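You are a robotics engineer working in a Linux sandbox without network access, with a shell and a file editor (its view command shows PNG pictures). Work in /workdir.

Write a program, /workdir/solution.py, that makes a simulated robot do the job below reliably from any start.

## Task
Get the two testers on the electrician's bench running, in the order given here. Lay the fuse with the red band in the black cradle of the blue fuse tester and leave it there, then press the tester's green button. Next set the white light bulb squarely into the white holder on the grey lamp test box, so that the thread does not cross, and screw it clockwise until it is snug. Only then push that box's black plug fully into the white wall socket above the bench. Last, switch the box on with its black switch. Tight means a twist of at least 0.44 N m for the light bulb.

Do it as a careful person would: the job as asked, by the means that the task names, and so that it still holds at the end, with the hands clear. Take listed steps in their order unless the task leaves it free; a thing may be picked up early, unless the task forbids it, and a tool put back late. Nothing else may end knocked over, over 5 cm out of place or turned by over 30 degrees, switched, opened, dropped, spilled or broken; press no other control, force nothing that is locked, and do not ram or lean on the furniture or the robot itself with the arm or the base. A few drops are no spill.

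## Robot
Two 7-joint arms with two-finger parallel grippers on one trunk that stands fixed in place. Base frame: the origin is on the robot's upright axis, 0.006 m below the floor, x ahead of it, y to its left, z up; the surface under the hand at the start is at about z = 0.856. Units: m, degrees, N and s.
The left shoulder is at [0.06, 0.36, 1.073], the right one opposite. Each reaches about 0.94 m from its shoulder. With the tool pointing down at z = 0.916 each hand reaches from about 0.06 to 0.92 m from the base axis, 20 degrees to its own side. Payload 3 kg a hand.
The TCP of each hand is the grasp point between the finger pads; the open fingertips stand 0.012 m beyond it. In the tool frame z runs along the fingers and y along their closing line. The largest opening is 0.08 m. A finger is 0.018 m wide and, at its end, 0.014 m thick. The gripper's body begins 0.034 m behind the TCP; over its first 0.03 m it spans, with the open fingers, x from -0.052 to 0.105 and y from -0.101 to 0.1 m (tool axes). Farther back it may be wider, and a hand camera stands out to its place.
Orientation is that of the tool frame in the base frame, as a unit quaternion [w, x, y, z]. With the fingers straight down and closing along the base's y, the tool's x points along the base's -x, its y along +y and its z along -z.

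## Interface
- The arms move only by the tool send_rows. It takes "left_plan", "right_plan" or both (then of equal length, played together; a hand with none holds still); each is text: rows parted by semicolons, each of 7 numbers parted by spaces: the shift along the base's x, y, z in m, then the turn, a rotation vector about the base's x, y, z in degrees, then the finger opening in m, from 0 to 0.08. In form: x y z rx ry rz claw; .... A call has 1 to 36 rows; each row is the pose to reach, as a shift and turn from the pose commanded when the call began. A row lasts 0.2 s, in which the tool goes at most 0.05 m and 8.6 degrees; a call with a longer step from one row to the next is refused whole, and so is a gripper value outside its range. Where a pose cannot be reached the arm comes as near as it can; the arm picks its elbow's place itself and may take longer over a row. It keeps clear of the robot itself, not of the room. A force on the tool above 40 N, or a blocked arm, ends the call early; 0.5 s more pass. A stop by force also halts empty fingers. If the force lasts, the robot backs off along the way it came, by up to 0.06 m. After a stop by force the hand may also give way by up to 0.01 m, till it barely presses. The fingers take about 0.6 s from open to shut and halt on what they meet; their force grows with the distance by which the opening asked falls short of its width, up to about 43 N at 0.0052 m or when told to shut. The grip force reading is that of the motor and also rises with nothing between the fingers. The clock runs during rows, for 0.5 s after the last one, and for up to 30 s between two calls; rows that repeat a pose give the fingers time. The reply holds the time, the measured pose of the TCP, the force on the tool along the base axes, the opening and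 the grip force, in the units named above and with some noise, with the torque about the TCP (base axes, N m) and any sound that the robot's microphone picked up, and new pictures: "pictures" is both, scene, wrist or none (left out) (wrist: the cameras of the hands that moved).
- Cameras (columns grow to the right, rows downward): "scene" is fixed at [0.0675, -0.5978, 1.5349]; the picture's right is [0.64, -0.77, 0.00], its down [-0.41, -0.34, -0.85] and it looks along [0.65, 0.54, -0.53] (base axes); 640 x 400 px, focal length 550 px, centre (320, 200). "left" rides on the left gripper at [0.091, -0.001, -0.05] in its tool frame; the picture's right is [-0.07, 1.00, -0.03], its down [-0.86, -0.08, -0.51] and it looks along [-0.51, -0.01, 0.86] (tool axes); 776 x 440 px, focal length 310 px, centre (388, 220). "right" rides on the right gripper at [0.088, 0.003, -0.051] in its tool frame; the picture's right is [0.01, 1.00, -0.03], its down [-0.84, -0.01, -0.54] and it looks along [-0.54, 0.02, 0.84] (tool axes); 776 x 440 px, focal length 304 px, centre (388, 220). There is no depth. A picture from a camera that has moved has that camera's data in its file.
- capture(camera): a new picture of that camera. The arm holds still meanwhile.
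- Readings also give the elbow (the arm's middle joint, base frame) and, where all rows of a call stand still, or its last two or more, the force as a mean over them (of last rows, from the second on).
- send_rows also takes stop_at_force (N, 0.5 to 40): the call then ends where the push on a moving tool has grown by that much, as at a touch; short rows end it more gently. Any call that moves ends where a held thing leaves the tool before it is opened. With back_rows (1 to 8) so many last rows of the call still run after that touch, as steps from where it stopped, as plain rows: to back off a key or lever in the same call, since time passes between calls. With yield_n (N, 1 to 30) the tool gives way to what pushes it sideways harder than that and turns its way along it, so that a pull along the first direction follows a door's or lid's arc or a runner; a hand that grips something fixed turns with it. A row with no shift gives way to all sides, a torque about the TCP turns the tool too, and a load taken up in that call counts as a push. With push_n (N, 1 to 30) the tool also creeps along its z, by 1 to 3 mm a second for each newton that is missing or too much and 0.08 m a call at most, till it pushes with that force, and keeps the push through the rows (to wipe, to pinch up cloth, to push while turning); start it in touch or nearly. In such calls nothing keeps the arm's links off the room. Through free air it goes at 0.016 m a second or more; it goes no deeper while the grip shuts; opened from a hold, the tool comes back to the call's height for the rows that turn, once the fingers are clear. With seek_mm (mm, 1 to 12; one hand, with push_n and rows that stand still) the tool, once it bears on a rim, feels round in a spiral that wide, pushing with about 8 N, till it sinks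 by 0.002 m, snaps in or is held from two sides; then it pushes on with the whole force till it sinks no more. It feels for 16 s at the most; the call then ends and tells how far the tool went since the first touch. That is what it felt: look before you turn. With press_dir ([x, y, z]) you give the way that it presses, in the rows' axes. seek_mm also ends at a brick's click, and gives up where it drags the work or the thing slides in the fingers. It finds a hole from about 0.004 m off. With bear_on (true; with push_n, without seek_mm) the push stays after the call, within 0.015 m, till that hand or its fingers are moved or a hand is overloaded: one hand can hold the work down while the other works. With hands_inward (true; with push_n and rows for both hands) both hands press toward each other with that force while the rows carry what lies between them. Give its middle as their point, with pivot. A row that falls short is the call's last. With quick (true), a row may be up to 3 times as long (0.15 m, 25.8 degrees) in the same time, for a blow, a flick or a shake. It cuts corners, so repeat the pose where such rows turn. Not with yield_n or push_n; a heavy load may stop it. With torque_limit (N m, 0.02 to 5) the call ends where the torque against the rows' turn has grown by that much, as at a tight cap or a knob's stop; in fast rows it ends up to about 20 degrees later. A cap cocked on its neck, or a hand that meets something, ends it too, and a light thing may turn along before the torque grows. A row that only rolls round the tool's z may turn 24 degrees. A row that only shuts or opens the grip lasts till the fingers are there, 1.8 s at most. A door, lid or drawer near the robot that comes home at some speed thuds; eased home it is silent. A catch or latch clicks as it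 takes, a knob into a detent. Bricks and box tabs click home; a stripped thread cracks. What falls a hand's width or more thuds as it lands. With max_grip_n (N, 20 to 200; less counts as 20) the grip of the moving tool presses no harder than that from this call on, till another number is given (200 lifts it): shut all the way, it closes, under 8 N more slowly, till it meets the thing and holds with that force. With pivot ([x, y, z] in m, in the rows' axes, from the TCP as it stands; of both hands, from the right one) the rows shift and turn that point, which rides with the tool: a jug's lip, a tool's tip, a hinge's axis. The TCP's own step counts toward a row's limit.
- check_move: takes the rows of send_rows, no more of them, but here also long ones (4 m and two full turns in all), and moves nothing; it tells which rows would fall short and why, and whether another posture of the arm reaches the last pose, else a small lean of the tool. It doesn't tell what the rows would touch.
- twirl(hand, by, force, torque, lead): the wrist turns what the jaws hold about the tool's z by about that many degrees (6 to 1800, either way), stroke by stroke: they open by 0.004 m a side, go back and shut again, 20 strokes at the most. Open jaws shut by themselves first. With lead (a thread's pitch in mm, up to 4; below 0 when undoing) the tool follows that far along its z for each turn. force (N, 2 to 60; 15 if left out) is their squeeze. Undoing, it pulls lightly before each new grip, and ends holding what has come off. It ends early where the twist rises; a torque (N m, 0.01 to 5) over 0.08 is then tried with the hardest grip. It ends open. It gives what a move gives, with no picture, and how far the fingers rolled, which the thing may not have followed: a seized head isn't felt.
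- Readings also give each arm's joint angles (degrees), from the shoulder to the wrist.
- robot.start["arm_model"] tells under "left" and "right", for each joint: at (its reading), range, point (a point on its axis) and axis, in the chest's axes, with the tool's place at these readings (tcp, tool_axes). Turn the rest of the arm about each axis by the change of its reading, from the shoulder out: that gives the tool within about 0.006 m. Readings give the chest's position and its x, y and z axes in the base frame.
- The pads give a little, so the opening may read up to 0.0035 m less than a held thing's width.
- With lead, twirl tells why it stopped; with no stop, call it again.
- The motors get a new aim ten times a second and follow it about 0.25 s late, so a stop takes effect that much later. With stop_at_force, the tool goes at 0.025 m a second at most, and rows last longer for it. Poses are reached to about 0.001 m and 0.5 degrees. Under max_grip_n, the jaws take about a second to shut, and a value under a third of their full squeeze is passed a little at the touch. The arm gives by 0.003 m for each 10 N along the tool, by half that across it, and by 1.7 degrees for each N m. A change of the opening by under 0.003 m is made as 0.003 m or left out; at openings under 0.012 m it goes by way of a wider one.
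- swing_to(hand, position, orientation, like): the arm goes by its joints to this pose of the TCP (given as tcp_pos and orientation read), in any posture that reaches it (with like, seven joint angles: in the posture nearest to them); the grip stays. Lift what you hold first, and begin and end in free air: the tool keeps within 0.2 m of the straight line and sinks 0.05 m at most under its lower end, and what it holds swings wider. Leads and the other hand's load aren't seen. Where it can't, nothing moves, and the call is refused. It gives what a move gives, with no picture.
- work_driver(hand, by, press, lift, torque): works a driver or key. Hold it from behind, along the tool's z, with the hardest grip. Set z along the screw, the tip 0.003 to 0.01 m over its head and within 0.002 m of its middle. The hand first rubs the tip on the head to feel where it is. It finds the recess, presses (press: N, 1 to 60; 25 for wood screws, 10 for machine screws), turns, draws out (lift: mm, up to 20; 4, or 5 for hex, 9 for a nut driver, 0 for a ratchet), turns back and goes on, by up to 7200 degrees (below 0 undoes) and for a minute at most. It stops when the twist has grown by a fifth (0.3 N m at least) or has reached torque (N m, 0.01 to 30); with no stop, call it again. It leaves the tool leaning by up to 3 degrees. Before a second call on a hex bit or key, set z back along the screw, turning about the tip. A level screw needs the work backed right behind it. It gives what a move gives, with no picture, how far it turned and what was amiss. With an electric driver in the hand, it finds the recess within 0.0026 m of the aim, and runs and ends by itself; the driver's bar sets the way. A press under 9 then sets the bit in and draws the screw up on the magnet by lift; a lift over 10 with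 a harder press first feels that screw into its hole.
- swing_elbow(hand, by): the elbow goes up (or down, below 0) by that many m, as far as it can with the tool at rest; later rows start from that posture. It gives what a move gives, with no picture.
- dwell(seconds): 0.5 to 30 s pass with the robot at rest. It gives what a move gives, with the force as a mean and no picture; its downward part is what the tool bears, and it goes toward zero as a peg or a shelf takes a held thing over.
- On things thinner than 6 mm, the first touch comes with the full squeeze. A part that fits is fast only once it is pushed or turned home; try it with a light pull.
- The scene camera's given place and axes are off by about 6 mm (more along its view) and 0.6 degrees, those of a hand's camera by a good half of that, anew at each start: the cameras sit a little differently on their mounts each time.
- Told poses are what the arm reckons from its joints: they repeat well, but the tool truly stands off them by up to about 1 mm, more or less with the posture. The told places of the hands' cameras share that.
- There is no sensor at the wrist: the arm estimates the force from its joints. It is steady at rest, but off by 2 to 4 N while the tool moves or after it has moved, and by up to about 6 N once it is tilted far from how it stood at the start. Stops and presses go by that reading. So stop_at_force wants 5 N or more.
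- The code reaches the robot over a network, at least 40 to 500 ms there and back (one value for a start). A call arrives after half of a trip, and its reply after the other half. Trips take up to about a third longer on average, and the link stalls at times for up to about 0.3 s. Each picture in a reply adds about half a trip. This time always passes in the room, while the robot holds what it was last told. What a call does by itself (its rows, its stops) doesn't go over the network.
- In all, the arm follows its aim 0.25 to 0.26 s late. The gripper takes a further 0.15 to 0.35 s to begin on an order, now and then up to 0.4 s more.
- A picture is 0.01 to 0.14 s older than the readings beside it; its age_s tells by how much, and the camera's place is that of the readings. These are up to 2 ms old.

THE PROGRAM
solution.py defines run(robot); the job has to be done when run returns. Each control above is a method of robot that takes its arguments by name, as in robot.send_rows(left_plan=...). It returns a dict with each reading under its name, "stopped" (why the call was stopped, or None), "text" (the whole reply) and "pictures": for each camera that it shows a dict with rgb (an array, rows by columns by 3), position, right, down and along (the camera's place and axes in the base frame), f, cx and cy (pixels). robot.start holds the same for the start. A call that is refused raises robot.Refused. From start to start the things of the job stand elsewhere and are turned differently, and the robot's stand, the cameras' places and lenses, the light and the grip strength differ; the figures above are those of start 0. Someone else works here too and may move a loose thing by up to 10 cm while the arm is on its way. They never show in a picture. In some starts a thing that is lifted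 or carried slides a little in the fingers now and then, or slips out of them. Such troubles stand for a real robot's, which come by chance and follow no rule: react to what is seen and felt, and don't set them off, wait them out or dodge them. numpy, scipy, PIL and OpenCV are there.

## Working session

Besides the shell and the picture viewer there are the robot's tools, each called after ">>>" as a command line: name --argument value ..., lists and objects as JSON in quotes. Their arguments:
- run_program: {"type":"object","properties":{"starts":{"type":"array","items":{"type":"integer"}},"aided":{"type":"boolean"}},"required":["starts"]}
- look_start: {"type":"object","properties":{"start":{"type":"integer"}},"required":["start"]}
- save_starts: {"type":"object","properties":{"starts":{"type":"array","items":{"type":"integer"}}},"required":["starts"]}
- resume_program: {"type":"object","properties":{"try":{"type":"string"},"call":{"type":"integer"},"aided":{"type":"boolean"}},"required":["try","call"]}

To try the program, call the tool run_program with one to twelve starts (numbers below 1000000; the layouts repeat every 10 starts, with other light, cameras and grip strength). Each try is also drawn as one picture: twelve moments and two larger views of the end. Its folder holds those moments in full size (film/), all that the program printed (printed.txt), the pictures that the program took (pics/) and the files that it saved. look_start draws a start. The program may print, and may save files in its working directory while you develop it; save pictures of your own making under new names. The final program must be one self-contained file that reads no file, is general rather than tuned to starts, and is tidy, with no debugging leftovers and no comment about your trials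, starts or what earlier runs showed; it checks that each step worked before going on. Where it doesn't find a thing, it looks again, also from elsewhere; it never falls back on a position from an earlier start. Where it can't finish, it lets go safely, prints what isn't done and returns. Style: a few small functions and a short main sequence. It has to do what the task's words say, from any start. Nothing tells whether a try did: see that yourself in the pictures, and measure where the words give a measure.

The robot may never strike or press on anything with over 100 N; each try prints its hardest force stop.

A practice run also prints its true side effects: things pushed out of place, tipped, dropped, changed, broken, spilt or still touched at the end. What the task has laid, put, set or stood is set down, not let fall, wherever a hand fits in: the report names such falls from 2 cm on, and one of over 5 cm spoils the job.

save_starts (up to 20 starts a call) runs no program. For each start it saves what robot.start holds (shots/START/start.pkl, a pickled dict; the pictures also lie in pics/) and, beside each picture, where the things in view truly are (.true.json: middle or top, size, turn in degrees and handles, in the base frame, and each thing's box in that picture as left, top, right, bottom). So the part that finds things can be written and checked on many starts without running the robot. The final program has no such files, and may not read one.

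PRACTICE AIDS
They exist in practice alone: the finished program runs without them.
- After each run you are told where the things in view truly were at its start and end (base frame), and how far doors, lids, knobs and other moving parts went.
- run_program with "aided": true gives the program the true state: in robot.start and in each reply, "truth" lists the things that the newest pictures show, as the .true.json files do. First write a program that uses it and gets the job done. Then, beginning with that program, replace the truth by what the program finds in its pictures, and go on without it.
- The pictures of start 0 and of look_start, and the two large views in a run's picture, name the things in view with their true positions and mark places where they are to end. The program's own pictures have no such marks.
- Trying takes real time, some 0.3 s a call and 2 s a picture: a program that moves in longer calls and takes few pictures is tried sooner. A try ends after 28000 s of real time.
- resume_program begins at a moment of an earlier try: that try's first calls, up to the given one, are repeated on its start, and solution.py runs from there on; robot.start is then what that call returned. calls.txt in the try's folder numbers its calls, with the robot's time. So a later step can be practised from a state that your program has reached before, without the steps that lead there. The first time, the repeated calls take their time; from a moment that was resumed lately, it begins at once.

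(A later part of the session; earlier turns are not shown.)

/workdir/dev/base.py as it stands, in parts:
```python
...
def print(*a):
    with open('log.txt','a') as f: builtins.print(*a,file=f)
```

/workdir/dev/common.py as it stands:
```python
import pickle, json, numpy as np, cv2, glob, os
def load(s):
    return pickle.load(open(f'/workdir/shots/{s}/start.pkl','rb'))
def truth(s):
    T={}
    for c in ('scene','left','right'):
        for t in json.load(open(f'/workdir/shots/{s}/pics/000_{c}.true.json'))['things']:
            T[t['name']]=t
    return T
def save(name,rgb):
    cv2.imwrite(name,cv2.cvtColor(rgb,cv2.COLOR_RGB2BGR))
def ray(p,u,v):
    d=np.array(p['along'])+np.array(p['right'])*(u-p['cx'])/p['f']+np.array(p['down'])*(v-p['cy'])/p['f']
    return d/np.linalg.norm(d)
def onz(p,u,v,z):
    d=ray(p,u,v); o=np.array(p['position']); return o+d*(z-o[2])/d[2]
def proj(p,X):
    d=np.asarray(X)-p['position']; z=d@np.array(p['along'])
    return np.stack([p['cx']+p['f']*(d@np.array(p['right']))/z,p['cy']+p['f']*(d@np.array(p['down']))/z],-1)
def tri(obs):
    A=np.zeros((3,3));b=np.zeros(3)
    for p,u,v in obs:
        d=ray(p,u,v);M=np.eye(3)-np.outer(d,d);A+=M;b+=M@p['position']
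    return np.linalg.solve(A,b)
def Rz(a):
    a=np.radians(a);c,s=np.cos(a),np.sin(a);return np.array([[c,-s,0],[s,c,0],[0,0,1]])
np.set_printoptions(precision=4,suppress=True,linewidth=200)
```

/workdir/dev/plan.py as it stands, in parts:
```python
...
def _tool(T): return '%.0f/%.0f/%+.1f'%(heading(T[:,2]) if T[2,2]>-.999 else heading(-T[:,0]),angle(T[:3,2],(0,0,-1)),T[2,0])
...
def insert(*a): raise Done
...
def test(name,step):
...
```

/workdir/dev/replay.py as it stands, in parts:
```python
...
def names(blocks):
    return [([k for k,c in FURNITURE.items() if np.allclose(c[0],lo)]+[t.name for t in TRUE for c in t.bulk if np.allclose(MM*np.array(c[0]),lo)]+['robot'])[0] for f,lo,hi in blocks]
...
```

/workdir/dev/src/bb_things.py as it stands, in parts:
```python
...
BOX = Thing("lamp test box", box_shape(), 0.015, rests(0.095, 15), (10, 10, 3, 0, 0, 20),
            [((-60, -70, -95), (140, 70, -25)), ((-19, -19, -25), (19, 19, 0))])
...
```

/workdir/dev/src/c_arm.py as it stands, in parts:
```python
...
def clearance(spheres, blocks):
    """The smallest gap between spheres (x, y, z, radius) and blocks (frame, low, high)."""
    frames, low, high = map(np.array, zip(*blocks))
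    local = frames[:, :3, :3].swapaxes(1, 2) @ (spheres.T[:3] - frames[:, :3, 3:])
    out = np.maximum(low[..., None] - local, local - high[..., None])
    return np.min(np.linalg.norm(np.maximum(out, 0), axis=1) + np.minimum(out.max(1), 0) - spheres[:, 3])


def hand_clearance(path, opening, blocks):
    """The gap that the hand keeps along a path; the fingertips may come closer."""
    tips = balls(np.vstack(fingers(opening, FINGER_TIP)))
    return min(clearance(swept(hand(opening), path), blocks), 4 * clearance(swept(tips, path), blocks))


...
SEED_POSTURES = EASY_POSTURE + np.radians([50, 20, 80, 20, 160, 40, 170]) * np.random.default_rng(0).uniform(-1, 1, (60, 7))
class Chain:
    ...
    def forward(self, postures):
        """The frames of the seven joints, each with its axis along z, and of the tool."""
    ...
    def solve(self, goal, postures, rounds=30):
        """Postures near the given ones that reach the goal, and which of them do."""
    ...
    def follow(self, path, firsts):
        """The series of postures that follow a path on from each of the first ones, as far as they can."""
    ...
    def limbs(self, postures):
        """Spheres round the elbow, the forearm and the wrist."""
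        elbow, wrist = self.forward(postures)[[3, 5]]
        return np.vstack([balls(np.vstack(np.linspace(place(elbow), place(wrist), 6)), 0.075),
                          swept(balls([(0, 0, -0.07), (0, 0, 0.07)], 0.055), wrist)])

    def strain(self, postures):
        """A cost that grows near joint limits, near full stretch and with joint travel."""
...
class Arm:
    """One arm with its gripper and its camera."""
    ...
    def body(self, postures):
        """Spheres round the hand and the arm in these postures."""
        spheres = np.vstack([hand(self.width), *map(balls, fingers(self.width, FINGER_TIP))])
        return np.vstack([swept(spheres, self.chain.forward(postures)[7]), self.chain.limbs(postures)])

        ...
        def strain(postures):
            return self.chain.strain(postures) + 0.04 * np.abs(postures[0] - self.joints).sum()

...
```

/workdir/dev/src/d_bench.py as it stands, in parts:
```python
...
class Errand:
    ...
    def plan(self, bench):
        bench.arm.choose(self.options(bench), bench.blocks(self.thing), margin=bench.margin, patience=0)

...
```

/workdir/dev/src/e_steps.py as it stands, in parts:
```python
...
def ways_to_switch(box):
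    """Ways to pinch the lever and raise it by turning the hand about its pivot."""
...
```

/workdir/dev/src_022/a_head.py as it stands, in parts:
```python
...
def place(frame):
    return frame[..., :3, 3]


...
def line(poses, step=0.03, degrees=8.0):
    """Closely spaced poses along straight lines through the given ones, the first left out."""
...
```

```bash
cd /workdir && cat dev/src/b_vision.py dev/src/bb_things.py
```

```text
# ---------------------------------------------------------------- vision

LIGHT, RED, BLUE = np.eye(3)
FINGER_TIP = lattice((-0.009, 0, -0.012), (0.009, 0.014, 0.012))
FINGER_ROOT = lattice((-0.01, 0.008, -0.04), (0.01, 0.026, -0.02))


def fingers(opening, shape):
    one = shape + (0, opening / 2, 0)
    return [one, one * (1, -1, 1)]


class View:
    """A picture as three tints: brightness, red against green, and blue against yellow."""

    def __init__(self, picture, camera):
        self.camera, self.focal = camera, picture["f"]
        self.centre = np.array([picture["cx"], picture["cy"]]) - 0.5
        red, green, blue = np.moveaxis(picture["rgb"] / np.median(picture["rgb"][::4, ::4], axis=(0, 1)), 2, 0)
        light = (red + green + blue) / 3
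        colours = np.dstack([red - green, blue - (red + green) / 2]) / (light[..., None] + 0.15)
        self.tints = np.float32(np.dstack([cv2.GaussianBlur(light, (0, 0), 0.6), cv2.GaussianBlur(colours, (0, 0), 1)]))

    def project(self, points):
        local = apply(inverse(self.camera), points)
        return self.centre + self.focal * local[..., :2] / np.maximum(local[..., 2:], 0.01)

    def sample(self, pixels):
        """The tints at an n x m array of pixels; NaN where nothing is seen."""
        return cv2.remap(self.tints, np.float32(pixels), None, cv2.INTER_LINEAR, borderValue=(np.nan,) * 3)

    def glows(self, middle):
        """Whether the glass round a place is bright and without any shading."""
        light = self.sample(self.project(middle + lathe([(0.014, -0.005), (0.014, 0.012)]))[None])[0] @ LIGHT
        light = light[np.isfinite(light)]
        return len(light) > 20 and light.mean() > 1.3 and light.std() < 0.025 * light.mean()

    def hide(self, points):
        cv2.fillConvexPoly(self.tints, cv2.convexHull(np.int32(self.project(points))), (np.nan,) * 3)


def part(points, tint, spacing=0.002, bare=lambda normal: True):
    """Samples along the edges of a convex part that stands out from its surround by the tint.

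    A sample holds its place, the edge's direction, the normals of the faces on either side
    (zero for a face that isn't bare), the tint and a weight.
    """
    hull, samples = ConvexHull(points), []
    normals = np.array([normal * bare(normal) for normal in hull.equations[:, :3]])
    for face, corner in product(np.flatnonzero(normals.any(1)), range(3)):
        inner, start, end = points[np.roll(hull.simplices[face], -corner)]
        normal, beyond = normals[face], normals[hull.neighbors[face, corner]]
        if normal @ beyond < 0.9999:
            along = (end - start) * np.sign(np.cross(end - start, normal) @ (start - inner))
            count = int(length(along) / spacing) + 1
            samples += [np.r_[start + (end - start) * (n + 0.5) / count, along, normal, beyond, tint,
                              length(along) / spacing / count] for n in range(count)]
    return np.array(samples)


class Match(namedtuple("Match", "evidence support frame")):
    """A fitted frame, with the sum and the share of its outline that lies on edges; true if convincing."""

    def __bool__(self):
        return bool(self.support > 0.45 and self.evidence > 12)


def best_of(matches):
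    return max(matches, key=lambda match: match.evidence)


class Shape:
    """A thing's looks: its parts, and the convex body that hides those behind it (if plain, also those before it)."""

    def __init__(self, body, main, *parts, plain=False):
        self.planes = ConvexHull(body).equations + (0, 0, 0, 0.0005)
        self.main, self.samples, self.plain = main, np.vstack([main, *parts]), plain

    def outline(self, eye, samples):
        """Those samples that show on an outline from a place, and the directions out of it."""
        sight = eye - samples[:, :3]
        front, beyond = (np.einsum("ij,ij->i", samples[:, n:n + 3], sight) > 0 for n in (6, 9))
        samples = samples[front & ~beyond]
        start, end = (points @ self.planes[:, :3].T + self.planes[:, 3] for points in (samples[:, :3], eye))
        crossing = start / (start - end + 1e-12)
        enters = np.where(start > end, crossing, -1 if self.plain else 0).max(1)
        samples = samples[enters >= np.where(start > end, 1, crossing).min(1)]
        outward = np.cross(samples[:, :3] - eye, samples[:, 3:6])
        return samples, outward / length(outward)[:, None]

    def edges(self, frame, view, reach):
        """Look for edges up to reach pixels beside the outline.

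        Gives for each sample: how its outline moves with the six freedoms of the frame,
        the edge's offset, the edge's strength (0 to 1) and the sample's weight.
        """
        camera = inverse(frame) @ view.camera
        samples, outward = self.outline(place(camera), self.samples)
        points, rays = samples[:, :3], samples[:, :3] - place(camera)
        outward /= length(outward @ camera[:3, :2])[:, None]
        motion = outward * (view.focal / (rays @ camera[:3, 2]))[:, None]
        steps = np.arange(-reach - 1.5, reach + 1.6, 0.5)
        pixels = view.project(apply(frame, points))[:, None] + steps[:, None] * (outward @ camera[:3, :2])[:, None]
        profiles = np.sum(view.sample(pixels) * samples[:, None, 12:15], 2)
        seen = np.isfinite(profiles[:, np.abs(steps) <= 2]).all(1)
        drops = profiles[seen, :-4] - profiles[seen, 4:]
        before, drop, after, steps = drops[:, :-2], drops[:, 1:-1], drops[:, 2:], steps[3:-3]
        peaks = np.where((drop > before) & (drop >= after), np.maximum(drop, 0), 0)
        offsets = steps + np.where(peaks > 0, (after - before) / (8 * drop - 4 * before - 4 * after + 1e-6), 0)
        best = np.arange(len(drop)), np.argmax(np.tanh(peaks / 2) / (1 + (steps / reach) ** 2), 1)
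        return np.c_[motion, np.cross(points, motion)][seen], offsets[best], np.minimum(peaks[best], 1), samples[seen, 15]

    def fit(self, frame, views, slack, widest=8, axes=np.eye(3)):
        """Move the frame till the outline lies on edges; slack (mm, degrees) is its freedom along the axes."""
        modes, moved = np.kron(np.eye(2), axes) * np.r_[np.divide(slack[:3], 1000), np.radians(slack[3:])], np.zeros(6)
        for reach in np.geomspace(max(widest, 8), 2, 7).round():
            motion, offsets, strengths, weights = map(
                np.concatenate, zip(*(self.edges(frame, view, reach) for view in views)))
            motion, step = motion @ modes, np.zeros(6)
            for scale in (reach, reach / 2, reach / 3):
                trust = weights * strengths / (1 + ((offsets - motion @ step) / scale) ** 2) ** 2 / 2
                step = np.linalg.solve((motion.T * trust) @ motion + np.eye(6), (motion.T * trust) @ offsets - moved)
            moved, step = moved + step, modes @ step
            frame = frame @ shift(*step[:3]) @ turn(*np.degrees(step[3:]))
        agreement = weights @ (strengths / (1 + offsets ** 4))
        return Match(agreement - 0.35 * weights.sum(), agreement / (weights.sum() + 10), frame)


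@dataclass(eq=False)
class Thing:
    name: str
    shape: Shape
    grain: float  # the step of a search for it
    rests: list  # the heights and turns in which it may lie
    slack: tuple  # how far it may be off such a rest, in mm and degrees
    bulk: list  # the corners of blocks that enclose it, in mm

    def surface(self):
        return balls(np.vstack([lattice(*MM * np.array(corners), 0.03) for corners in self.bulk]))

    def contrast(self, frame, view, offsets):
        """How well the main part stands out from its surround, with the frame shifted by each offset."""
        samples, outward = self.shape.outline(place(inverse(frame) @ view.camera), self.shape.main)
        if len(samples) == 0:
            return np.zeros(len(offsets))
        spread = np.searchsorted(np.cumsum(samples[:, 15]), np.linspace(0, 0.95, 20) * samples[:, 15].sum())
        inside, outside = (view.sample(view.project(offsets[:, None] + apply(frame, probes[spread])))
                           for probes in (samples[:, :3] + way * self.grain * outward for way in (-1, 1)))
        steps = np.tanh((inside - outside) @ samples[0, 12:15] / 2)
        return np.where(np.isfinite(steps), steps, 0.3).mean(1)

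    def guesses(self, views, ground, low, high):
        """The likeliest frames within a rectangle on the ground frame."""
        offsets = lattice((-0.06, -0.06, 0), (0.06, 0.06, 0), self.grain)
        for height, turned in self.rests:
            frames = [ground @ pose(middle) @ turned for middle in lattice((*low, height), (*high, height), 0.115)]
            scores = np.array([sum(self.contrast(frame, view, offsets) for view in views) for frame in frames])
            for tile in np.argsort(-scores.max(1))[:2 + len(frames) // 20]:
                yield pose(offsets[scores[tile].argmax()]) @ frames[tile]

    def fit(self, views, guesses):
        """The best match that one of the guessed frames leads to, whichever way round."""
        matches = []
        for frame in guesses:
            scale = max(view.focal / length(place(frame - view.camera)) for view in views)
            matches.append(self.shape.fit(frame, views, self.slack, 1.5 * self.grain * scale))
        frames = [match.frame for match in sorted(matches, key=lambda match: -match.evidence)[:4]]
        frames += [frames[0] @ turn(z=yaw) for yaw in (90, 180, 270)]
        return best_of(self.shape.fit(frame, views, self.slack) for frame in frames)

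    def fit_in_hand(self, view, tool, grip):
        """The match between the fingers: as it was gripped, unless it clearly has slid or pivoted since."""
        def likelihood(match):
            slide, pivot = difference(tool, match.frame @ grip)
            return match.evidence - 500 * length(slide) - length(pivot) / 4

        fit = partial(self.shape.fit, views=[view], axes=grip[:3, :3])
        changes = product(lattice((-0.007, 0, -0.007), (0.007, 0, 0.007), 0.007), range(-28, 29, 14))
        stayed = fit(tool @ inverse(grip), slack=(1, 0.5, 1, 0, 0.5, 0))
        moved = max((fit(tool @ pose(slide) @ turn(y=pivot) @ inverse(grip), slack=(4, 0.5, 4, 0, 5, 0), widest=20)
                     for slide, pivot in changes), key=likelihood)
        return moved if moved.support > stayed.support + 0.15 else stayed


# ---------------------------------------------------------------- the things (sizes in mm)

MM = 0.001
UPRIGHT = np.eye(4)


def rod(radius, start, end, frame=UPRIGHT, sides=24):
    return MM * apply(frame, lathe([(radius, start), (radius, end)], sides))


def slab(low, high):
    return lattice(MM * np.array(low), MM * np.array(high))


def pads_shape():
    profile = ((-8, -5.4), (10.2, -5.4), (10.2, 9), (0, 12), (-8, 11.5))
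    pads = fingers(0.08, MM * np.array([(x, y, z) for y in (0, 8.4) for x, z in profile]))
    return Shape(pads[0], *(part(pad, -8 * LIGHT) for pad in pads))


def fuse_shape(colour):
    def side(normal):
        return abs(normal[0]) < 0.5

    band, white, core = (rod(radius, -end, end, turn(y=90), 8) for radius, end in ((9.4, 3.2), (9.1, 14.9), (9, 23)))
    whole = MM * apply(turn(y=90), lathe([(7.8, -25), (9.3, -23), (9.3, 23), (7.8, 25)], 8))
    return Shape(core, part(band, colour, 0.001, side), part(white, 8 * LIGHT, 0.003, side), part(whole, 25 * BLUE, 0.003))


def tester_shape():
    case = MM * rounded((-124, -19, -50), (33, 111, -9), 8)
    brass = (slab((-101.5, y, -5.5), (-68.5, y + 17.7, -5.3)) for y in (17.15, 57.15))
    return Shape(case, part(case, 4 * BLUE, 0.005), part(rod(9, -6, -1, shift(-1.5)), -5 * RED - 2 * BLUE),
                 part(slab((-15, 24, -8), (15, 94.4, -7.8)), 4 * LIGHT),
                 *(part(contact, 3 * LIGHT - 3 * BLUE) for contact in brass))


def bulb_shape():
    glass = MM * lathe([(14, -55.5), (29.5, -19.9), (30.2, -0.9), (21.5, 18.2), (9.5, 25)])
    return Shape(glass, part(glass, 6 * LIGHT + 12 * BLUE), part(rod(13, -79.5, -55.5), -10 * LIGHT))


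def box_shape():
    case = MM * rounded((-60, -70, -95), (140, 70, -25), 6.5)
    return Shape(case, part(case, 30 * BLUE, 0.006), part(rod(20, -25, 0), 10 * LIGHT),
                 part(rod(15.1, -0.2, 0), -6 * LIGHT), part(slab((79.4, -71, -75), (100.6, -70, -45)), -10 * LIGHT))


def plug_shape():
    body, outlet = MM * rounded((-18, -20, -12), (18, 20, 12), 6.4), shift(z=1.8) @ turn(x=90)
    return Shape(body, part(body, -8 * LIGHT), part(rod(5.25, 20, 34.3, outlet), -8 * LIGHT, 0.001),
                 part(rod(3, 34.3, 42, outlet), -8 * LIGHT, bare=lambda normal: abs(normal[1]) < 0.5), plain=True)


def socket_shape():
    plate = slab((0, -41.5, -41.5), (6.9, 41.5, 41.5))
    holes = (rod(2.75, 0, 0.3, shift(y=y, z=-0.4) @ turn(y=90)) for y in (-9.5, 9.5))
    return Shape(plate, part(plate, 8 * LIGHT, 0.004), part(rod(24.1, 0, 0.3, turn(y=90)), 8 * LIGHT, 0.006),
                 *(part(hole, -5 * LIGHT, 0.0006) for hole in holes))


def rests(height, step, tilt=UPRIGHT, span=360):
    return [(height, turn(z=yaw) @ tilt) for yaw in range(0, span, step)]


PADS = pads_shape()
SOCKET = Thing("wall socket", socket_shape(), 0.015, [(0.17, turn(z=yaw)) for yaw in (-10, 0, 10)],
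               (30, 30, 15, 0, 0, 10), [((0, -42, -42), (42, 42, 42))])
FUSE, BLUE_FUSE, YELLOW_FUSE = (
    Thing(name + " fuse", fuse_shape(colour), 0.0033, rests(0.009, 30, span=180) + rests(0.051, 30, span=180),
          (10, 10, 4, 0, 3, 20), [((-25, -9, -9), (25, 9, 9))])
    for name, colour in (("red", 4 * RED + 2 * BLUE), ("blue", 3 * BLUE), ("yellow", -3 * BLUE - 2 * RED)))
TESTER = Thing("fuse tester", tester_shape(), 0.015, rests(0.05, 20), (10, 10, 3, 0, 0, 20),
               [((-125, -20, -50), (35, 112, -9)), ((-108, 11, -9), (-62, 81, 1)), ((-10, -10, -9), (10, 10, 0))])
BULB = Thing("bulb", bulb_shape(), 0.008, rests(0.08, 360) + rests(0.153, 360) + rests(0.033, 30, turn(x=78)),
             (10, 10, 10, 10, 10, 0), [((-27, -27, -40), (27, 27, 27)), ((-13, -13, -80), (13, 13, -40))])
BOX = Thing("lamp test box", box_shape(), 0.015, rests(0.095, 15), (10, 10, 3, 0, 0, 20),
            [((-60, -70, -95), (140, 70, -25)), ((-19, -19, -25), (19, 19, 0))])
PLUG = Thing("plug", plug_shape(), 0.007,
             rests(0.031, 30) + rests(0.025, 30, turn(x=35)) + rests(0.025, 30, turn(x=-35))
             + rests(0.17, 360, turn(y=-90) @ turn(z=-90)),
             (10, 10, 3, 10, 10, 20), [((-17, -19, -12), (17, 19, 12)), ((-12, -2, -31), (12, 2, -12))])

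CRADLE = shift(-0.085, 0.046, 0.001) @ turn(z=90)  # the fuse's place, from the tester's button
HOLDER = shift(z=0.06)  # the bulb's place before it is turned, from the holder's mouth
SWITCH = shift(0.09, -0.07, -0.06)  # the lever's pivot, from the holder's mouth
CORD = (0.15, 0, -0.07)  # where the cord leaves the box, from the holder's mouth
PLUGGED = shift(-0.012) @ turn(y=-90) @ turn(z=-90)  # the plug's place with its cord down, from the socket
```

```bash
cd /workdir && cat dev/pp dev/mk dev/lg dev/sub.py; ls dev; cat dev/plan*.py | head -200
```

```text
#!/bin/bash
# usage: dev/pp STEPS cases...   (offline planner on two cores)
s=$1; shift; printf '%s\n' "$@" | timeout ${T:-560} xargs -P2 -n1 python3 /workdir/dev/plan.py $s 2>&1 | grep -v "^ \|^Trace"
#!/bin/bash
# usage: dev/mk [extra files]  -> solution.py (with debug hooks);  dev/mk final -> clean
cd /workdir; if [ "$1" = final ]; then cat dev/src/a_* dev/src/b_* dev/src/bb_* dev/src/[c-e]_* > solution.py; else cat dev/src/a_* dev/src/b_* dev/src/bb_* dev/src/[c-e]_* "$@" dev/dbg.py dev/dbg2.py > solution.py; fi; python3 -B -c "import solution"
#!/bin/bash
# usage: [A=from-pattern] dev/lg RUNPREFIX [grep pattern]
for d in /workdir/runs/$1*; do echo "=== ${d##*/}"; sed -n "/${A:-.}/,\$p" $d/log.txt | grep -E "${2:-^[^.]}" | sed 's/ q \[[^]]*\]//; s/send_rows //; s/  */ /g; s/lamp test //; s/stopped in row.*//; s/stop_at_//; s/head //g; s/ lean /\//g; s/ xz /\//g; s/\[ /[/g; s/ \]/]/g' | cut -c1-${W:-150}; done
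def sub(f,a,b):
    import glob
    p,=glob.glob('/workdir/dev/src/'+f+'_*'); s=open(p).read(); assert s.count(a)==1,(f,a,s.count(a)); open(p,'w').write(s.replace(a,b))
def redef(f,name,text):
    """replace a top-level def or a method (text given with its indentation)"""
    import glob,re
    p,=glob.glob('/workdir/dev/src/'+f+'_*'); s=open(p).read()
    m,=re.finditer(r'^( *)def %s\('%name,s,re.M); ind=len(m.group(1))
    e=re.compile(r'\n+(?= {0,%d}\S)|\n*\Z'%ind).search(s,m.end())
    open(p,'w').write(s[:m.start()]+text.strip('\n')+s[e.start():] if text else s[:m.start()]+s[e.end():])
ba.py
base.py
cases.py
common.py
crop.py
dbg.py
dbg2.py
e1.py
e2.py
e3.py
e4.py
e5.py
e6.py
e7.py
e8.py
fits.py
kin.py
layouts.pkl
lg
mk
mont.py
nofuse.py
pics.py
plan.py
pp
replay.py
src
src_017
src_020
src_022
sub.py
t_find.py
tune1.py
vis.py
why.py
x0.py
"""offline planner test: python3 dev/plan.py STEP[,STEP] START|rN ...   (kinematic fake robot, true frames)"""
import sys,time; sys.path.insert(0,'/workdir/dev')
import os; os.environ['OMP_NUM_THREADS']=os.environ['OPENBLAS_NUM_THREADS']='1'
from common import *
for _f in ('a','b','bb','c','d','e'): exec(open(glob.glob('/workdir/dev/src/%s_*'%_f)[0]).read())
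def layouts():
    if os.path.exists('/workdir/dev/layouts.pkl'): return pickle.load(open('/workdir/dev/layouts.pkl','rb'))
    out={}
    for d in glob.glob('/workdir/runs/015*'):
        T=pickle.load(open(d+'/log.pkl','rb'))[-1]['truth']; t=T['lamp test box socket']
        G=pose(t['centre'])@turn(z=t['yaw']+90)@shift(-.011,0,-.17); z=G[2,3]; F={}
        t=T['red fuse']; F['FUSE']=pose(t['centre'])@turn(z=t['yaw'])
        for c in('blue','yellow'): t=T[c+' fuse']; F[c.upper()+'_FUSE']=pose(t['centre'])@turn(z=t['yaw'])
        t=T['fuse cradle']; F['TESTER']=pose(t['top'])@turn(z=t['yaw']+90)@shift(.085,-.046,.008)
        t=T['light bulb']; F['BULB']=shift(*t['centre'][:2],z+.08)
        t=T['lamp test box']; F['BOX']=pose(t['centre'])@turn(z=t['yaw'])@shift(-.04,0,.0475)
        t=T['lamp test box plug']; F['PLUG']=pose(t['centre'])@turn(z=t['yaw'])@shift(z=.0095)
        out[int(d.split('start')[1])%10]={k:inverse(G)@v for k,v in F.items()}
    pickle.dump(out,open('/workdir/dev/layouts.pkl','wb')); return out
LAY=layouts()
def case(name):
    if name[0]!='r':
        t=truth(name)['lamp test box socket']; F=dict(LAY[int(name)%10])
        return pose(t['centre'])@turn(z=t['yaw']+90)@shift(-.011,0,-.17),F
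    r=np.random.default_rng(int(name[1:])); u=r.uniform; yaw=u(-7,7)
    G=shift(u(.79,.92)+yaw*.008,u(-.47,-.36)+yaw*.016,u(.84,.865))@turn(z=yaw); F=dict(LAY[r.integers(10)])
    while True:
        B=shift(u(-.21,-.07),u(.03,.33),.095)@turn(z=u(-180,180) if os.environ.get('ANY') else u(-185,15))@shift(-.04); c=apply(B,lattice((-.06,-.07,0),(.14,.07,0)))
        if c[:,0].max()>.035 or c[:,0].min()<-.315 or c[:,1].max()>.44: continue
        bl=[(B,*MM*np.array(BOX.bulk[0]))]; ex=apply(B,(.14,0,-.064))
        P=shift(u(-.24,-.02) if u()<.5 else u(-.045,-.02),u(-.2,.3),.031)@turn(z=u(-180,180))@turn(x=r.choice([0,0,u(-20,20)]))
        if clearance(balls([place(P)]),bl)<.045 or not .08<length(place(P)-ex)<.32: continue
        U=shift(u(-.3,-.05),u(-.1,.45),.08)
        if clearance(balls([place(U)-(0,0,.03)]),bl)<.06 or length(place(U-P)[:2])<.09: continue
        F.update(BOX=B,PLUG=P,BULB=U); return G,F
class Fake:
    class Refused(Exception): pass
    def __init__(s):
        s.start=load(0); s.r={k:v for k,v in s.start.items() if k!='pictures'}; s.n=0
        s.ch={d:Chain(s.start['arm_model'][d],pose(s.start['chest position'])) for d in('left','right')}; s.cmd={d:s.ch[d].forward([np.radians(s.r[d+'_joint angles'])])[7,0] for d in s.ch}
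        for d in s.ch: s.put(d,np.radians(s.r[d+'_joint angles']))
        s.start=dict(s.r)
    def put(s,d,q,stopped=None):
        T=s.ch[d].forward([q])[7,0]; x,y,z,w=Rotation.from_matrix(T[:3,:3]).as_quat(); s.n+=1
        s.r.update({d+'_joint angles':np.degrees(q),d+'_tcp_pos':place(T),d+'_orientation':[w,x,y,z],'stopped':stopped,'heard':'click snap'}); return s.r
    def swing_to(s,hand,position,orientation,like): s.cmd[hand]=s.ch[hand].forward([np.radians(like)])[7,0]; return s.put(hand,np.radians(like))
    def send_rows(s,**k):
        d='left' if 'left_plan' in k else 'right'; q=np.radians(s.r[d+'_joint angles']); C=s.cmd[d]
        for row in k[d+'_plan'].split(';'):
            v=np.array(row.split(),float); s.cmd[d]=pose(place(C)+v[:3],(turn(*v[3:6])@C)[:3,:3]); (n,),ok=s.ch[d].solve(s.cmd[d],q[None])
            if not ok.all(): say('SHORT')
            else: q=n
        s.r[d+'_gripper_width']=v[6] or s.w
        return s.put(d,q)
class Done(Exception): pass
OUT=[]
def say(*a): OUT.append(' '.join(map(str,a)))
class V:
    def __init__(s,arm): s.camera=arm.tool@pose(CAMERA)
    def glows(s,m): return True
Arm.look=lambda a:V(a)
def _tool(T): return '%.0f/%.0f/%+.1f'%(heading(T[:,2]) if T[2,2]>-.999 else heading(-T[:,0]),angle(T[:3,2],(0,0,-1)),T[2,0])
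_choose=Arm.choose
def choose(arm,options,blocks,*a,**k):
    t=time.time(); o,q=_choose(arm,options,blocks,*a,**k)
    if len(o.poses)>1 and not k.get('from_here') and 'patience' not in k: say('[c%.1f %s>%s gap%.0f o%.0f n%d %.0fs]'%(o.cost,_tool(o.poses[1]),_tool(o.poses[-1]),1000*hand_clearance(line([o.poses[0],*o.poses]),o.opening,blocks),1000*o.opening,len(o.poses),time.time()-t)); LAST.append((arm,o,q,blocks))
    return o,q
Arm.choose=choose; LAST=[]
TRUE={}
def _fit(thing,views,guesses): return Match(100,.9,TRUE[thing])
Thing.fit=_fit; Thing.guesses=lambda *a:[]
Bench.confirm=lambda b,t,v:b.frames[t]
def check_load(arm): return Match(99,1,arm.tool@inverse(arm.load[1])),None
def insert(*a): raise Done
_let=let_go
def let_go(bench):
    arm=bench.arm; t=arm.load[0]; F=arm.tool@inverse(arm.load[1]); F[2,3]=bench.ground[2,3]+t.rests[0][0]; arm.move(F@arm.load[1]); TRUE[t]=F; F=inverse(bench.ground)@F; say('put',t.name,place(F)[:2].round(2),'%.0f'%heading(F[:,0])); _let(bench)
def everything(b):
    make_room_at_the_box(b); r=b.arm.robot
    for f,w,t,F in((fit_the_bulb,.057,BULB,TRUE[BOX]@HOLDER),(plug_in,.04,PLUG,TRUE[SOCKET]@PLUGGED)):
        r.w=w
        try: f(b)
        except Done: b.arm.load=None; withdraw(b,t); TRUE[t]=b.frames[t]=F
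    r.w=.013; switch_on(b)
def test(name,step):
    G,F=case(name); robot=Fake(); b=Bench(robot); b.ground=G; OUT.clear(); LAST.clear()
    TRUE.update({globals()[k]:G@v for k,v in F.items()}); TRUE[SOCKET]=G@shift(z=.17)
    if step in('plug','switch'): TRUE[BULB]=TRUE[BOX]@HOLDER
    if step=='switch': TRUE[PLUG]=TRUE[SOCKET]@PLUGGED
    r=np.random.default_rng(abs(int(name.lstrip('r'))))
    if step=='lying': h,t=BULB.rests[1+r.integers(12)]; TRUE[BULB]=raised(pose(place(TRUE[BULB])),h-.08)@t
    if step.startswith('moved'):
        r=np.random.default_rng([int(name.lstrip('r')),int(step[5:])]); step='fuse'; b.frames=dict(TRUE); bl=b.blocks(FUSE,'bench')
        while True:
            M=pose(apply(turn(z=r.uniform(0,360)),(r.uniform(.04,.1),0,0)))@TRUE[FUSE]@turn(z=r.uniform(-40,40))
            if clearance(balls(apply(M,lattice((-.025,-.009,0),(.025,.009,0),.01))),bl)>.008 and (inverse(G)@M)[0,3]>-.56: break
        TRUE[FUSE]=M; M=inverse(G)@M; say('fuse',place(M)[:2].round(3),'%.0f'%heading(M[:,0]))
    b.frames=dict(TRUE); robot.w=dict(fuse=.0155,bulb=.057,lying=.057,plug=.04,switch=.013,button=0,room=.04,all=.04)[step]
    for a in(b.arm,b.idle): a.move(rest_pose(a))
    if step=='button': b.use('left')
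    f=dict(fuse=lay_the_fuse,button=press_the_button,bulb=fit_the_bulb,lying=fit_the_bulb,plug=plug_in,switch=switch_on,room=make_room_at_the_box,all=everything)[step]
    def g(b):
        try: f(b)
        except Failed as e: say('FAILED:',e); raise
    t=time.time()
    try: ok=not persist(g,b,int(os.environ.get('A',1)))
    except Done: ok=True
    d=lambda k:'%s(%.2f,%.2f,%.0f)'%(k.lower(),*place(F[k])[:2],heading(F[k][:,0]))
    print('ok ' if ok else 'BAD',name,step,*(map(d,('BOX','PLUG','BULB')) if not ok or os.environ.get('V') else ()),*OUT,'calls',robot.n,'%.0fs'%(time.time()-t),flush=True); return b
if __name__=='__main__':
    for step in sys.argv[1].split(','):
        for n in sys.argv[2:]: test(n,step)
```

```bash
cd /workdir && cat dev/why.py dev/replay.py dev/dbg.py dev/dbg2.py; dev/pp all 3 13
```

```text
import sys; sys.path.insert(0,'/workdir/dev')
import plan
from plan import *
from collections import Counter
def names(blocks):
    out=[]
    for f,lo,hi in blocks:
        n=[k for k,c in FURNITURE.items() if np.allclose(c[0],lo)]+[t.name for t in TRUE for c in t.bulk if np.allclose(MM*np.array(c[0]),lo)]
        out.append(n[0] if n else 'robot')
    return out
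prev=Arm.choose
def why(arm,options,blocks,*a,**k):
    if not options: print('no options'); raise Done
    if len(options[0].poses)==1:
        try: return prev(arm,options,blocks,*a,**k)
        except Failed: print('look failed'); raise
    N=names(blocks); rows=[]
    for o in options:
        if o.cost>=float(os.environ.get('HI',99)) or o.cost<float(os.environ.get('LO',-9)): continue
        g=np.array([[hand_clearance([p],o.opening,[b]) for b in blocks] for p in o.poses]); i,j=np.unravel_index(g.argmin(),g.shape)
        rows.append((g.min(),i,N[j],o))
    rows.sort(key=lambda r:-min(r[0],.02)+.002*r[3].cost)
    for g,i,n,o in rows[:int(os.environ.get('N',6))]:
        path=line([o.poses[0],*o.poses]); res=Counter()
        S,ok=arm.chain.solve(o.poses[0],SEED_POSTURES); S=S[ok]; res['start']=len(S); res['end']=int(arm.chain.solve(path[-1],SEED_POSTURES)[1].sum())
        for P in arm.chain.follow(path,S):
            L=arm.chain.limbs(P); c=[clearance(L,[b]) for b in blocks]; res['ok' if min(c)>.005 else N[np.argmin(c)]]+=1
        print('  c%.1f o%.0f'%(o.cost,o.opening*1000),plan._tool(o.poses[1]),plan._tool(o.poses[-1]),'gap %.0f at %d/%d'%(g*1000,i,len(o.poses)),n,'path %.0f'%(1000*hand_clearance(path,o.opening,blocks)),dict(res))
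    raise Done
Arm.choose=why
for n in sys.argv[2:]: test(n,sys.argv[1])
"""bench state of a run at a fit index, and reasons why options fail"""
import sys; sys.path.insert(0,'/workdir/dev')
import plan
from plan import *
from collections import Counter
def state(run,n):
    d=glob.glob('/workdir/runs/%s*'%run)[0]; F=pickle.load(open(d+'/fits.pkl','rb')); L=pickle.load(open(d+'/log.pkl','rb'))
    TH={t.name:t for t in vars(plan).values() if isinstance(t,Thing)}; b=Bench(Fake())
    for kind,name,fr,V in F[:n+1]:
        if kind=='fit' and 'yellow' not in name and 'blue' not in name: b.frames[TH[name]]=fr
        if kind=='fit' and name=='wall socket': b.ground=raised(fr,-.17)
    r=L[V[-1][0]]['reply']
    for a in(b.arm,b.idle): a.read(r,UPRIGHT)
    TRUE.update(b.frames); return b,F
def names(blocks):
    return [([k for k,c in FURNITURE.items() if np.allclose(c[0],lo)]+[t.name for t in TRUE for c in t.bulk if np.allclose(MM*np.array(c[0]),lo)]+['robot'])[0] for f,lo,hi in blocks]
def reasons(arm,O,blocks,here=False,top=12):
    ex={}; N=names(blocks)
    for o in O:
        path=line([arm.tool if here else o.poses[0],*o.poses]); g=hand_clearance(o.poses,o.opening,blocks)
        if g>-.005: g=hand_clearance(path,o.opening,blocks)
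        if g<-.005 and not here: continue
        key='%s>%s'%(plan._tool(o.poses[1]),plan._tool(o.poses[-1]))
        if g<.003: k='hand %s %.0f'%(N[np.argmin([hand_clearance(path,o.opening,[b]) for b in blocks])],g*1000)
        else:
            S,ok=arm.chain.solve(o.poses[0],SEED_POSTURES); S=[arm.joints] if here else S[ok]
            for n in range(2,len(o.poses)+1):
                P=arm.chain.follow(line([path[0],*o.poses[:n]]),S) if len(S) else []
                if not len(P): break
            if not len(P): k='lost%d'%(n-1) if len(S) else 'unreach'
            else:
                c=np.array([[clearance(arm.chain.limbs(p),[b]) for b in blocks] for p in P]); i=c.min(1).argmax()
                k='%s %d/%d limb %s %.0f gap %.0f'%('OK' if c[i].min()>.005 else 'no',(c.min(1)>.005).sum(),len(P),N[c[i].argmin()],c[i].min()*1000,g*1000)
        ex.setdefault(key,Counter())[k]+=1
    for k,v in sorted(ex.items(),key=lambda e:-sum(s[:2] in('OK','no') for s in e[1]))[:top]: print(' ',k,dict(v.most_common(5)))

# ---- debug hooks (development only)
import pickle, builtins, time
np.set_printoptions(precision=4,suppress=True,linewidth=200)
LOG=[]; TRUTH={}
def log(*a):
    with open('log.txt','a') as f: builtins.print(*a,file=f)
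class Spy:
    def __init__(s,robot):
        s.r=robot; s.start=robot.start; s.Refused=robot.Refused; s.n=0; s.last=robot.start; s.tag=''
        s.truth(robot.start)
        if 'arm_model' not in s.start: s.start['arm_model']=pickle.load(open('/workdir/shots/0/start.pkl','rb'))['arm_model']
        for c,p in robot.start.get('pictures',{}).items(): s.keep(c,p)
    def truth(s,r):
        for t in r.get('truth') or []: TRUTH[t['name']]=t
    def keep(s,c,p):
        e=dict(p); e.update(side=c,tag=f'{s.n} {s.tag}',truth=dict(TRUTH),reply={k:v for k,v in s.last.items() if k not in('pictures','truth','text')}); LOG.append(e)
    def __getattr__(s,name):
        def call(**kw):
            s.n+=1
            try: r=getattr(s.r,name)(**kw)
            except s.Refused as e: log(s.n,name,'REFUSED',e,kw if name!='send_rows' else ''); raise
            s.truth(r)
            if 't' in r: s.last=r
            for c,p in r.get('pictures',{}).items(): s.keep(c,p); log(f'.{s.n} picture {len(LOG)-1}')
            if 't' in r:
                side=kw.get('hand') or ('left' if 'left_plan' in kw else 'right')
                q=np.array(r[side+'_joint angles'])
                lim={k:v for k,v in kw.items() if k not in('left_plan','right_plan','hand','position','orientation','like')}
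                log(('!' if r['stopped'] or r.get('heard') else '.')+str(s.n),name,side[0],'t',r['t'],r[side+'_tcp_pos'],'F',r[side+'_contact_force'],'M',r[side+'_moment'],'w',r[side+'_gripper_width'],'q',q.round().astype(int).tolist(),
                    'dq %.1f'%np.abs(q-kw['like']).max() if 'like' in kw else '',lim or '',r.get('heard',''),(r['stopped'] or '')[:130])
            return r
        return call
_run=run
def run(robot):
    global SPY
    SPY=Spy(robot); t=time.process_time()
    try: _run(SPY)
    finally:
        pickle.dump(LOG,open('log.pkl','wb')); log('cpu',round(time.process_time()-t),'pictures',len(LOG))

# ---- more debug hooks: errors against the truth
def _true(name):
    T=TRUTH
    try:
        if name.endswith(' fuse'): t=T[name]; return np.array(t['centre']),t
        if name=='fuse tester': t=T['fuse cradle']; return apply(pose(t['top'])@turn(z=t['yaw']+90),(.085,-.046,.008)),t
        if name=='bulb': t=T['light bulb']; return np.array(t['centre']),t
        if name=='lamp test box': t=T['lamp test box']; return apply(pose(t['centre'])@turn(z=t['yaw']),(-.04,0,.0475)),t
        if name=='plug': t=T['lamp test box plug']; return np.array(t['centre']),t
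        if name=='wall socket': t=T['lamp test box socket']; return apply(pose(t['centre'])@turn(z=t['yaw']+90),(-.011,0,0)),t
    except KeyError: pass
    return None,None
def _err(thing,F):
    p,t=_true(thing.name); c=apply(F,{'bulb':(0,0,-.0265),'plug':(0,0,-.0095)}.get(thing.name,(0,0,0)))
    s='yaw %.0f tilt %.1f'%(heading(F[:,0]),angle(F[:3,2],(0,0,1)))
    return f'{c.round(3)} {s}' if p is None else f'err {((c-p)*1000).round(1)} {s} (true {t["yaw"]:.0f} {t.get("tilt")})'
FITS=[]; _last=[None]
def _wrap(owner,name,after=None,before=None):
    f=owner[name] if isinstance(owner,dict) else getattr(owner,name)
    def g(*a,**k):
        if before: before(*a,**k)
        r=f(*a,**k)
        if after: after(r,*a,**k)
        return r
    g.__name__=f.__name__; g.__doc__=f.__doc__
    if isinstance(owner,dict): owner[name]=g
    else: setattr(owner,name,g)
_G=globals()
def _m(): m=_last[0]; return 'sup %.2f ev %.0f'%(m.support,m.evidence)
def _note(kind,thing,F,n=1):
    FITS.append((kind,thing.name,F,[(len(LOG)-n+i,_cams[len(LOG)-n+i]) for i in range(n)])); log(f'#{len(FITS)-1} [{SPY.n}]',kind,thing.name,_m(),_err(thing,F))
_cams={}
def _tool(T): return 'head %.0f lean %.0f xz %.1f'%(heading(T[:,2]) if T[2,2]>-.999 else heading(-T[:,0]),angle(T[:3,2],(0,0,-1)),T[2,0])
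_wrap(Arm,'picture',lambda v,a:_cams.__setitem__(len(LOG)-1,v.camera))
_wrap(Shape,'fit',lambda r,*a,**k:_last.__setitem__(0,r))
_wrap(_G,'best_of',lambda r,*a:_last.__setitem__(0,r))
_wrap(Arm,'calibrate',lambda r,a:log('# calib',a.side,_m(),(place(a.mount_error)*1000).round(1)))
_wrap(Thing,'fit',lambda r,t,v,g:_note('fit',t,r.frame,len(v)))
_confirm=Bench.confirm
def _c(b,t,v):
    try: return _confirm(b,t,v)
    finally: _note('confirm',t,_last[0].frame)
Bench.confirm=_c
_grip=[None]
def _held(r,arm):
    t,grip=arm.load[0],_grip[0]; _last[0]=r[0]
    _note('held',t,_last[0].frame); mv,sp=difference(inverse(grip),inverse(arm.tool)@_last[0].frame); log('#    slide',(mv*1000).round(1),sp.round(1),'w',arm.width)
_wrap(_G,'check_load',_held,lambda arm:_grip.__setitem__(0,arm.load[1]))
_wrap(_G,'screw',lambda r,*a:log('# screwed %.0f'%r))
def _glow(r,v,m):
    l=v.sample(v.project(m+lathe([(0.014,-0.005),(0.014,0.012)]))[None])[0]@LIGHT; l=l[np.isfinite(l)]; log('# glows',r,len(l),'%.2f %.3f'%(l.mean(),l.std()/l.mean()))
_wrap(View,'glows',_glow)
def _chosen(r,arm,options,blocks,*a,**k):
    o=r[0]
    if len(o.poses)>1 and 'patience' not in k: log('# chose of',len(options),'cost %.1f'%o.cost,_tool(o.poses[1]),'->',_tool(o.poses[-1]),'gap %.0f'%(1000*hand_clearance(line([o.poses[0],*o.poses]),o.opening,blocks)),'open %.3f'%o.opening)
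_wrap(Arm,'choose',_chosen)
for _n in ('find_the_bench','lay_the_fuse','press_the_button','fit_the_bulb','make_room_at_the_box','set_down','plug_in','switch_on'):
    if _n in _G: _wrap(_G,_n,before=lambda *a,_n=_n,**k:(log('##',_n,'call',SPY.n,'cpu %.0f'%time.process_time()),setattr(SPY,'tag',_n)))
STEPS=[_G[s.__name__] for s in STEPS]
_quiet=[0]
_wrap(Bench,'allows',lambda r,*a:(_quiet.__setitem__(0,0),log('. allows',r)),lambda *a:_quiet.__setitem__(0,1))
_wrap(Failed,'__init__',before=lambda s,*a:_quiet[0] or log('#! FAILED',*a))
_run2=run
def run(robot):
    try: _run2(robot)
    finally: pickle.dump(FITS,open('fits.pkl','wb'))
ok  13 all [c2.9 39/31/+0.5>39/31/+0.5 gap4 o54 n7 0s] put plug [-0.17 -0.05] 116 [c1.1 26/40/-0.6>12/40/-0.6 gap60 o60 n7 1s] put lamp test box [-0.16  0.21] -15 [c2.5 90/60/-0.9>30/60/-0.9 gap11 o80 n8 3s] [c2.3 23/30/+0.5>-3/60/-0.9 gap24 o54 n9 3s] [c0.2 72/50/+0.8>72/14/+0.2 gap3 o30 n6 0s] calls 239 50s
BAD 3 all box(-0.16,0.19,-1) plug(-0.03,0.07,116) bulb(-0.27,0.38,3) [c2.9 39/31/+0.5>39/31/+0.5 gap4 o54 n7 1s] put plug [-0.17 -0.05] 116 [c1.1 56/40/-0.6>42/40/-0.6 gap60 o60 n7 1s] put lamp test box [-0.16  0.21] -15 [c2.5 90/60/-0.9>30/60/-0.9 gap11 o80 n8 3s] [c1.8 23/0/+0.0>-3/90/+1.0 gap27 o54 n9 3s] [c0.2 72/50/+0.8>72/14/+0.2 gap3 o30 n6 0s] FAILED: the right arm finds no clear way calls 189 53s
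```

```bash
cd /workdir && cat > /tmp/t1.py <<'E'
import sys; sys.path.insert(0,'/workdir/dev')
import plan
from plan import *
from replay import names
b=test(sys.argv[1],'all')
blocks=b.blocks(); N=names(blocks); arm=b.arm
for o in ways_to_switch(b.frames[BOX]):
    path=line([o.poses[0],*o.poses]); g=[hand_clearance(path,o.opening,[x]) for x in blocks]
    if min(g)<0: continue
    S,ok=arm.chain.solve(o.poses[0],SEED_POSTURES); P=arm.chain.follow(path,S[ok]) if ok.any() else []
    r=sorted((round(arm.chain.strain(p),1),round(1000*clearance(arm.chain.limbs(p),blocks)),N[np.argmin([clearance(arm.chain.limbs(p),[x]) for x in blocks])]) for p in P)
    print('%.1f'%o.cost,plan._tool(o.poses[1]),'gap %.0f'%(1000*min(g)),N[np.argmin(g)],len(P),r[:1],sorted(r,key=lambda e:-e[1])[:1])
E
python3 /tmp/t1.py 3
```

```text
BAD 3 all box(-0.16,0.19,-1) plug(-0.03,0.07,116) bulb(-0.27,0.38,3) [c2.9 39/31/+0.5>39/31/+0.5 gap4 o54 n7 1s] put plug [-0.17 -0.05] 116 [c1.1 56/40/-0.6>42/40/-0.6 gap60 o60 n7 1s] put lamp test box [-0.16  0.21] -15 [c2.5 90/60/-0.9>30/60/-0.9 gap11 o80 n8 3s] [c1.8 23/0/+0.0>-3/90/+1.0 gap27 o54 n9 3s] [c0.2 72/50/+0.8>72/14/+0.2 gap3 o30 n6 0s] FAILED: the right arm finds no clear way calls 189 53s
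1.8 44/33/-0.5 gap 2 lamp test box 34 [(np.float64(0.3), -34, 'bulb')] [(np.float64(1.4), 29, 'bulb')]
1.8 44/33/+0.5 gap 4 lamp test box 39 [(np.float64(0.3), -33, 'bulb')] [(np.float64(0.9), -2, 'bulb')]
1.6 48/38/-0.6 gap 4 bench 33 [(np.float64(0.3), -25, 'bulb')] [(np.float64(1.4), 38, 'bulb')]
1.6 48/38/+0.6 gap 7 lamp test box 38 [(np.float64(0.3), -26, 'bulb')] [(np.float64(1.1), 10, 'bulb')]
1.5 50/43/+0.6 gap 11 lamp test box 39 [(np.float64(0.3), -17, 'bulb')] [(np.float64(1.2), 24, 'parts bin')]
0.1 72/45/+0.7 gap 3 wall socket 40 [(np.float64(0.3), 2, 'drawer cabinet')] [(np.float64(1.1), 40, 'bulb')]
1.6 53/47/+0.7 gap 13 bench 40 [(np.float64(0.3), -4, 'bulb')] [(np.float64(0.7), 18, 'parts bin')]
0.2 72/50/+0.8 gap 3 wall socket 41 [(np.float64(0.3), 2, 'drawer cabinet')] [(np.float64(0.8), 37, 'bulb')]
1.8 55/52/+0.8 gap 9 bench 42 [(np.float64(0.3), 7, 'bulb')] [(np.float64(0.5), 19, 'bulb')]
0.4 72/55/+0.8 gap 3 wall socket 42 [(np.float64(0.3), 5, 'drawer cabinet')] [(np.float64(0.4), 36, 'drawer cabinet')]
1.9 56/57/+0.8 gap 3 bench 41 [(np.float64(0.3), 20, 'bulb')] [(np.float64(0.3), 25, 'bulb')]
1.9 88/57/+0.8 gap 2 plug 41 [(np.float64(0.3), -5, 'drawer cabinet')] [(np.float64(0.9), 42, 'bench')]
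```

```bash
cd /workdir && cat > /tmp/t2.py <<'E'
import sys; sys.path.insert(0,'/workdir/dev')
import plan
from plan import *
from replay import names
_r=Arm.route
def route(self,goal,blocks,height):
    try: return _r(self,goal,blocks,height)
    except Blocked:
        N=names(blocks)
        for q in (self.joints,goal):
            c=[clearance(self.body([q]),[b]) for b in blocks]
            print(np.degrees(q).round(),place(self.chain.forward([q])[7,0]).round(3),sorted((round(x*1000),n) for x,n in zip(c,N))[:4],self.width)
        raise
Arm.route=route
b=test(sys.argv[1],'all')
E
python3 /tmp/t2.py 3
```

```text
[-50.  33.  32. 105.  -3.  48.  88.] [ 0.673 -0.564  0.904] [(5, 'wall socket'), (9, 'plug'), (20, 'lamp test box'), (26, 'plug')] 0.029
[-10. -35.   4. 154.  -6.  27.  14.] [ 0.509 -0.41   1.147] [(62, 'drawer cabinet'), (92, 'robot'), (127, 'bulb'), (191, 'bulb')] 0.029
BAD 3 all box(-0.16,0.19,-1) plug(-0.03,0.07,116) bulb(-0.27,0.38,3) [c2.9 39/31/+0.5>39/31/+0.5 gap4 o54 n7 1s] put plug [-0.17 -0.05] 116 [c1.1 56/40/-0.6>42/40/-0.6 gap60 o60 n7 1s] put lamp test box [-0.16  0.21] -15 [c2.5 90/60/-0.9>30/60/-0.9 gap11 o80 n8 3s] [c1.8 23/0/+0.0>-3/90/+1.0 gap27 o54 n9 3s] [c0.2 72/50/+0.8>72/14/+0.2 gap3 o30 n6 0s] FAILED: the right arm finds no clear way calls 189 53s
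```

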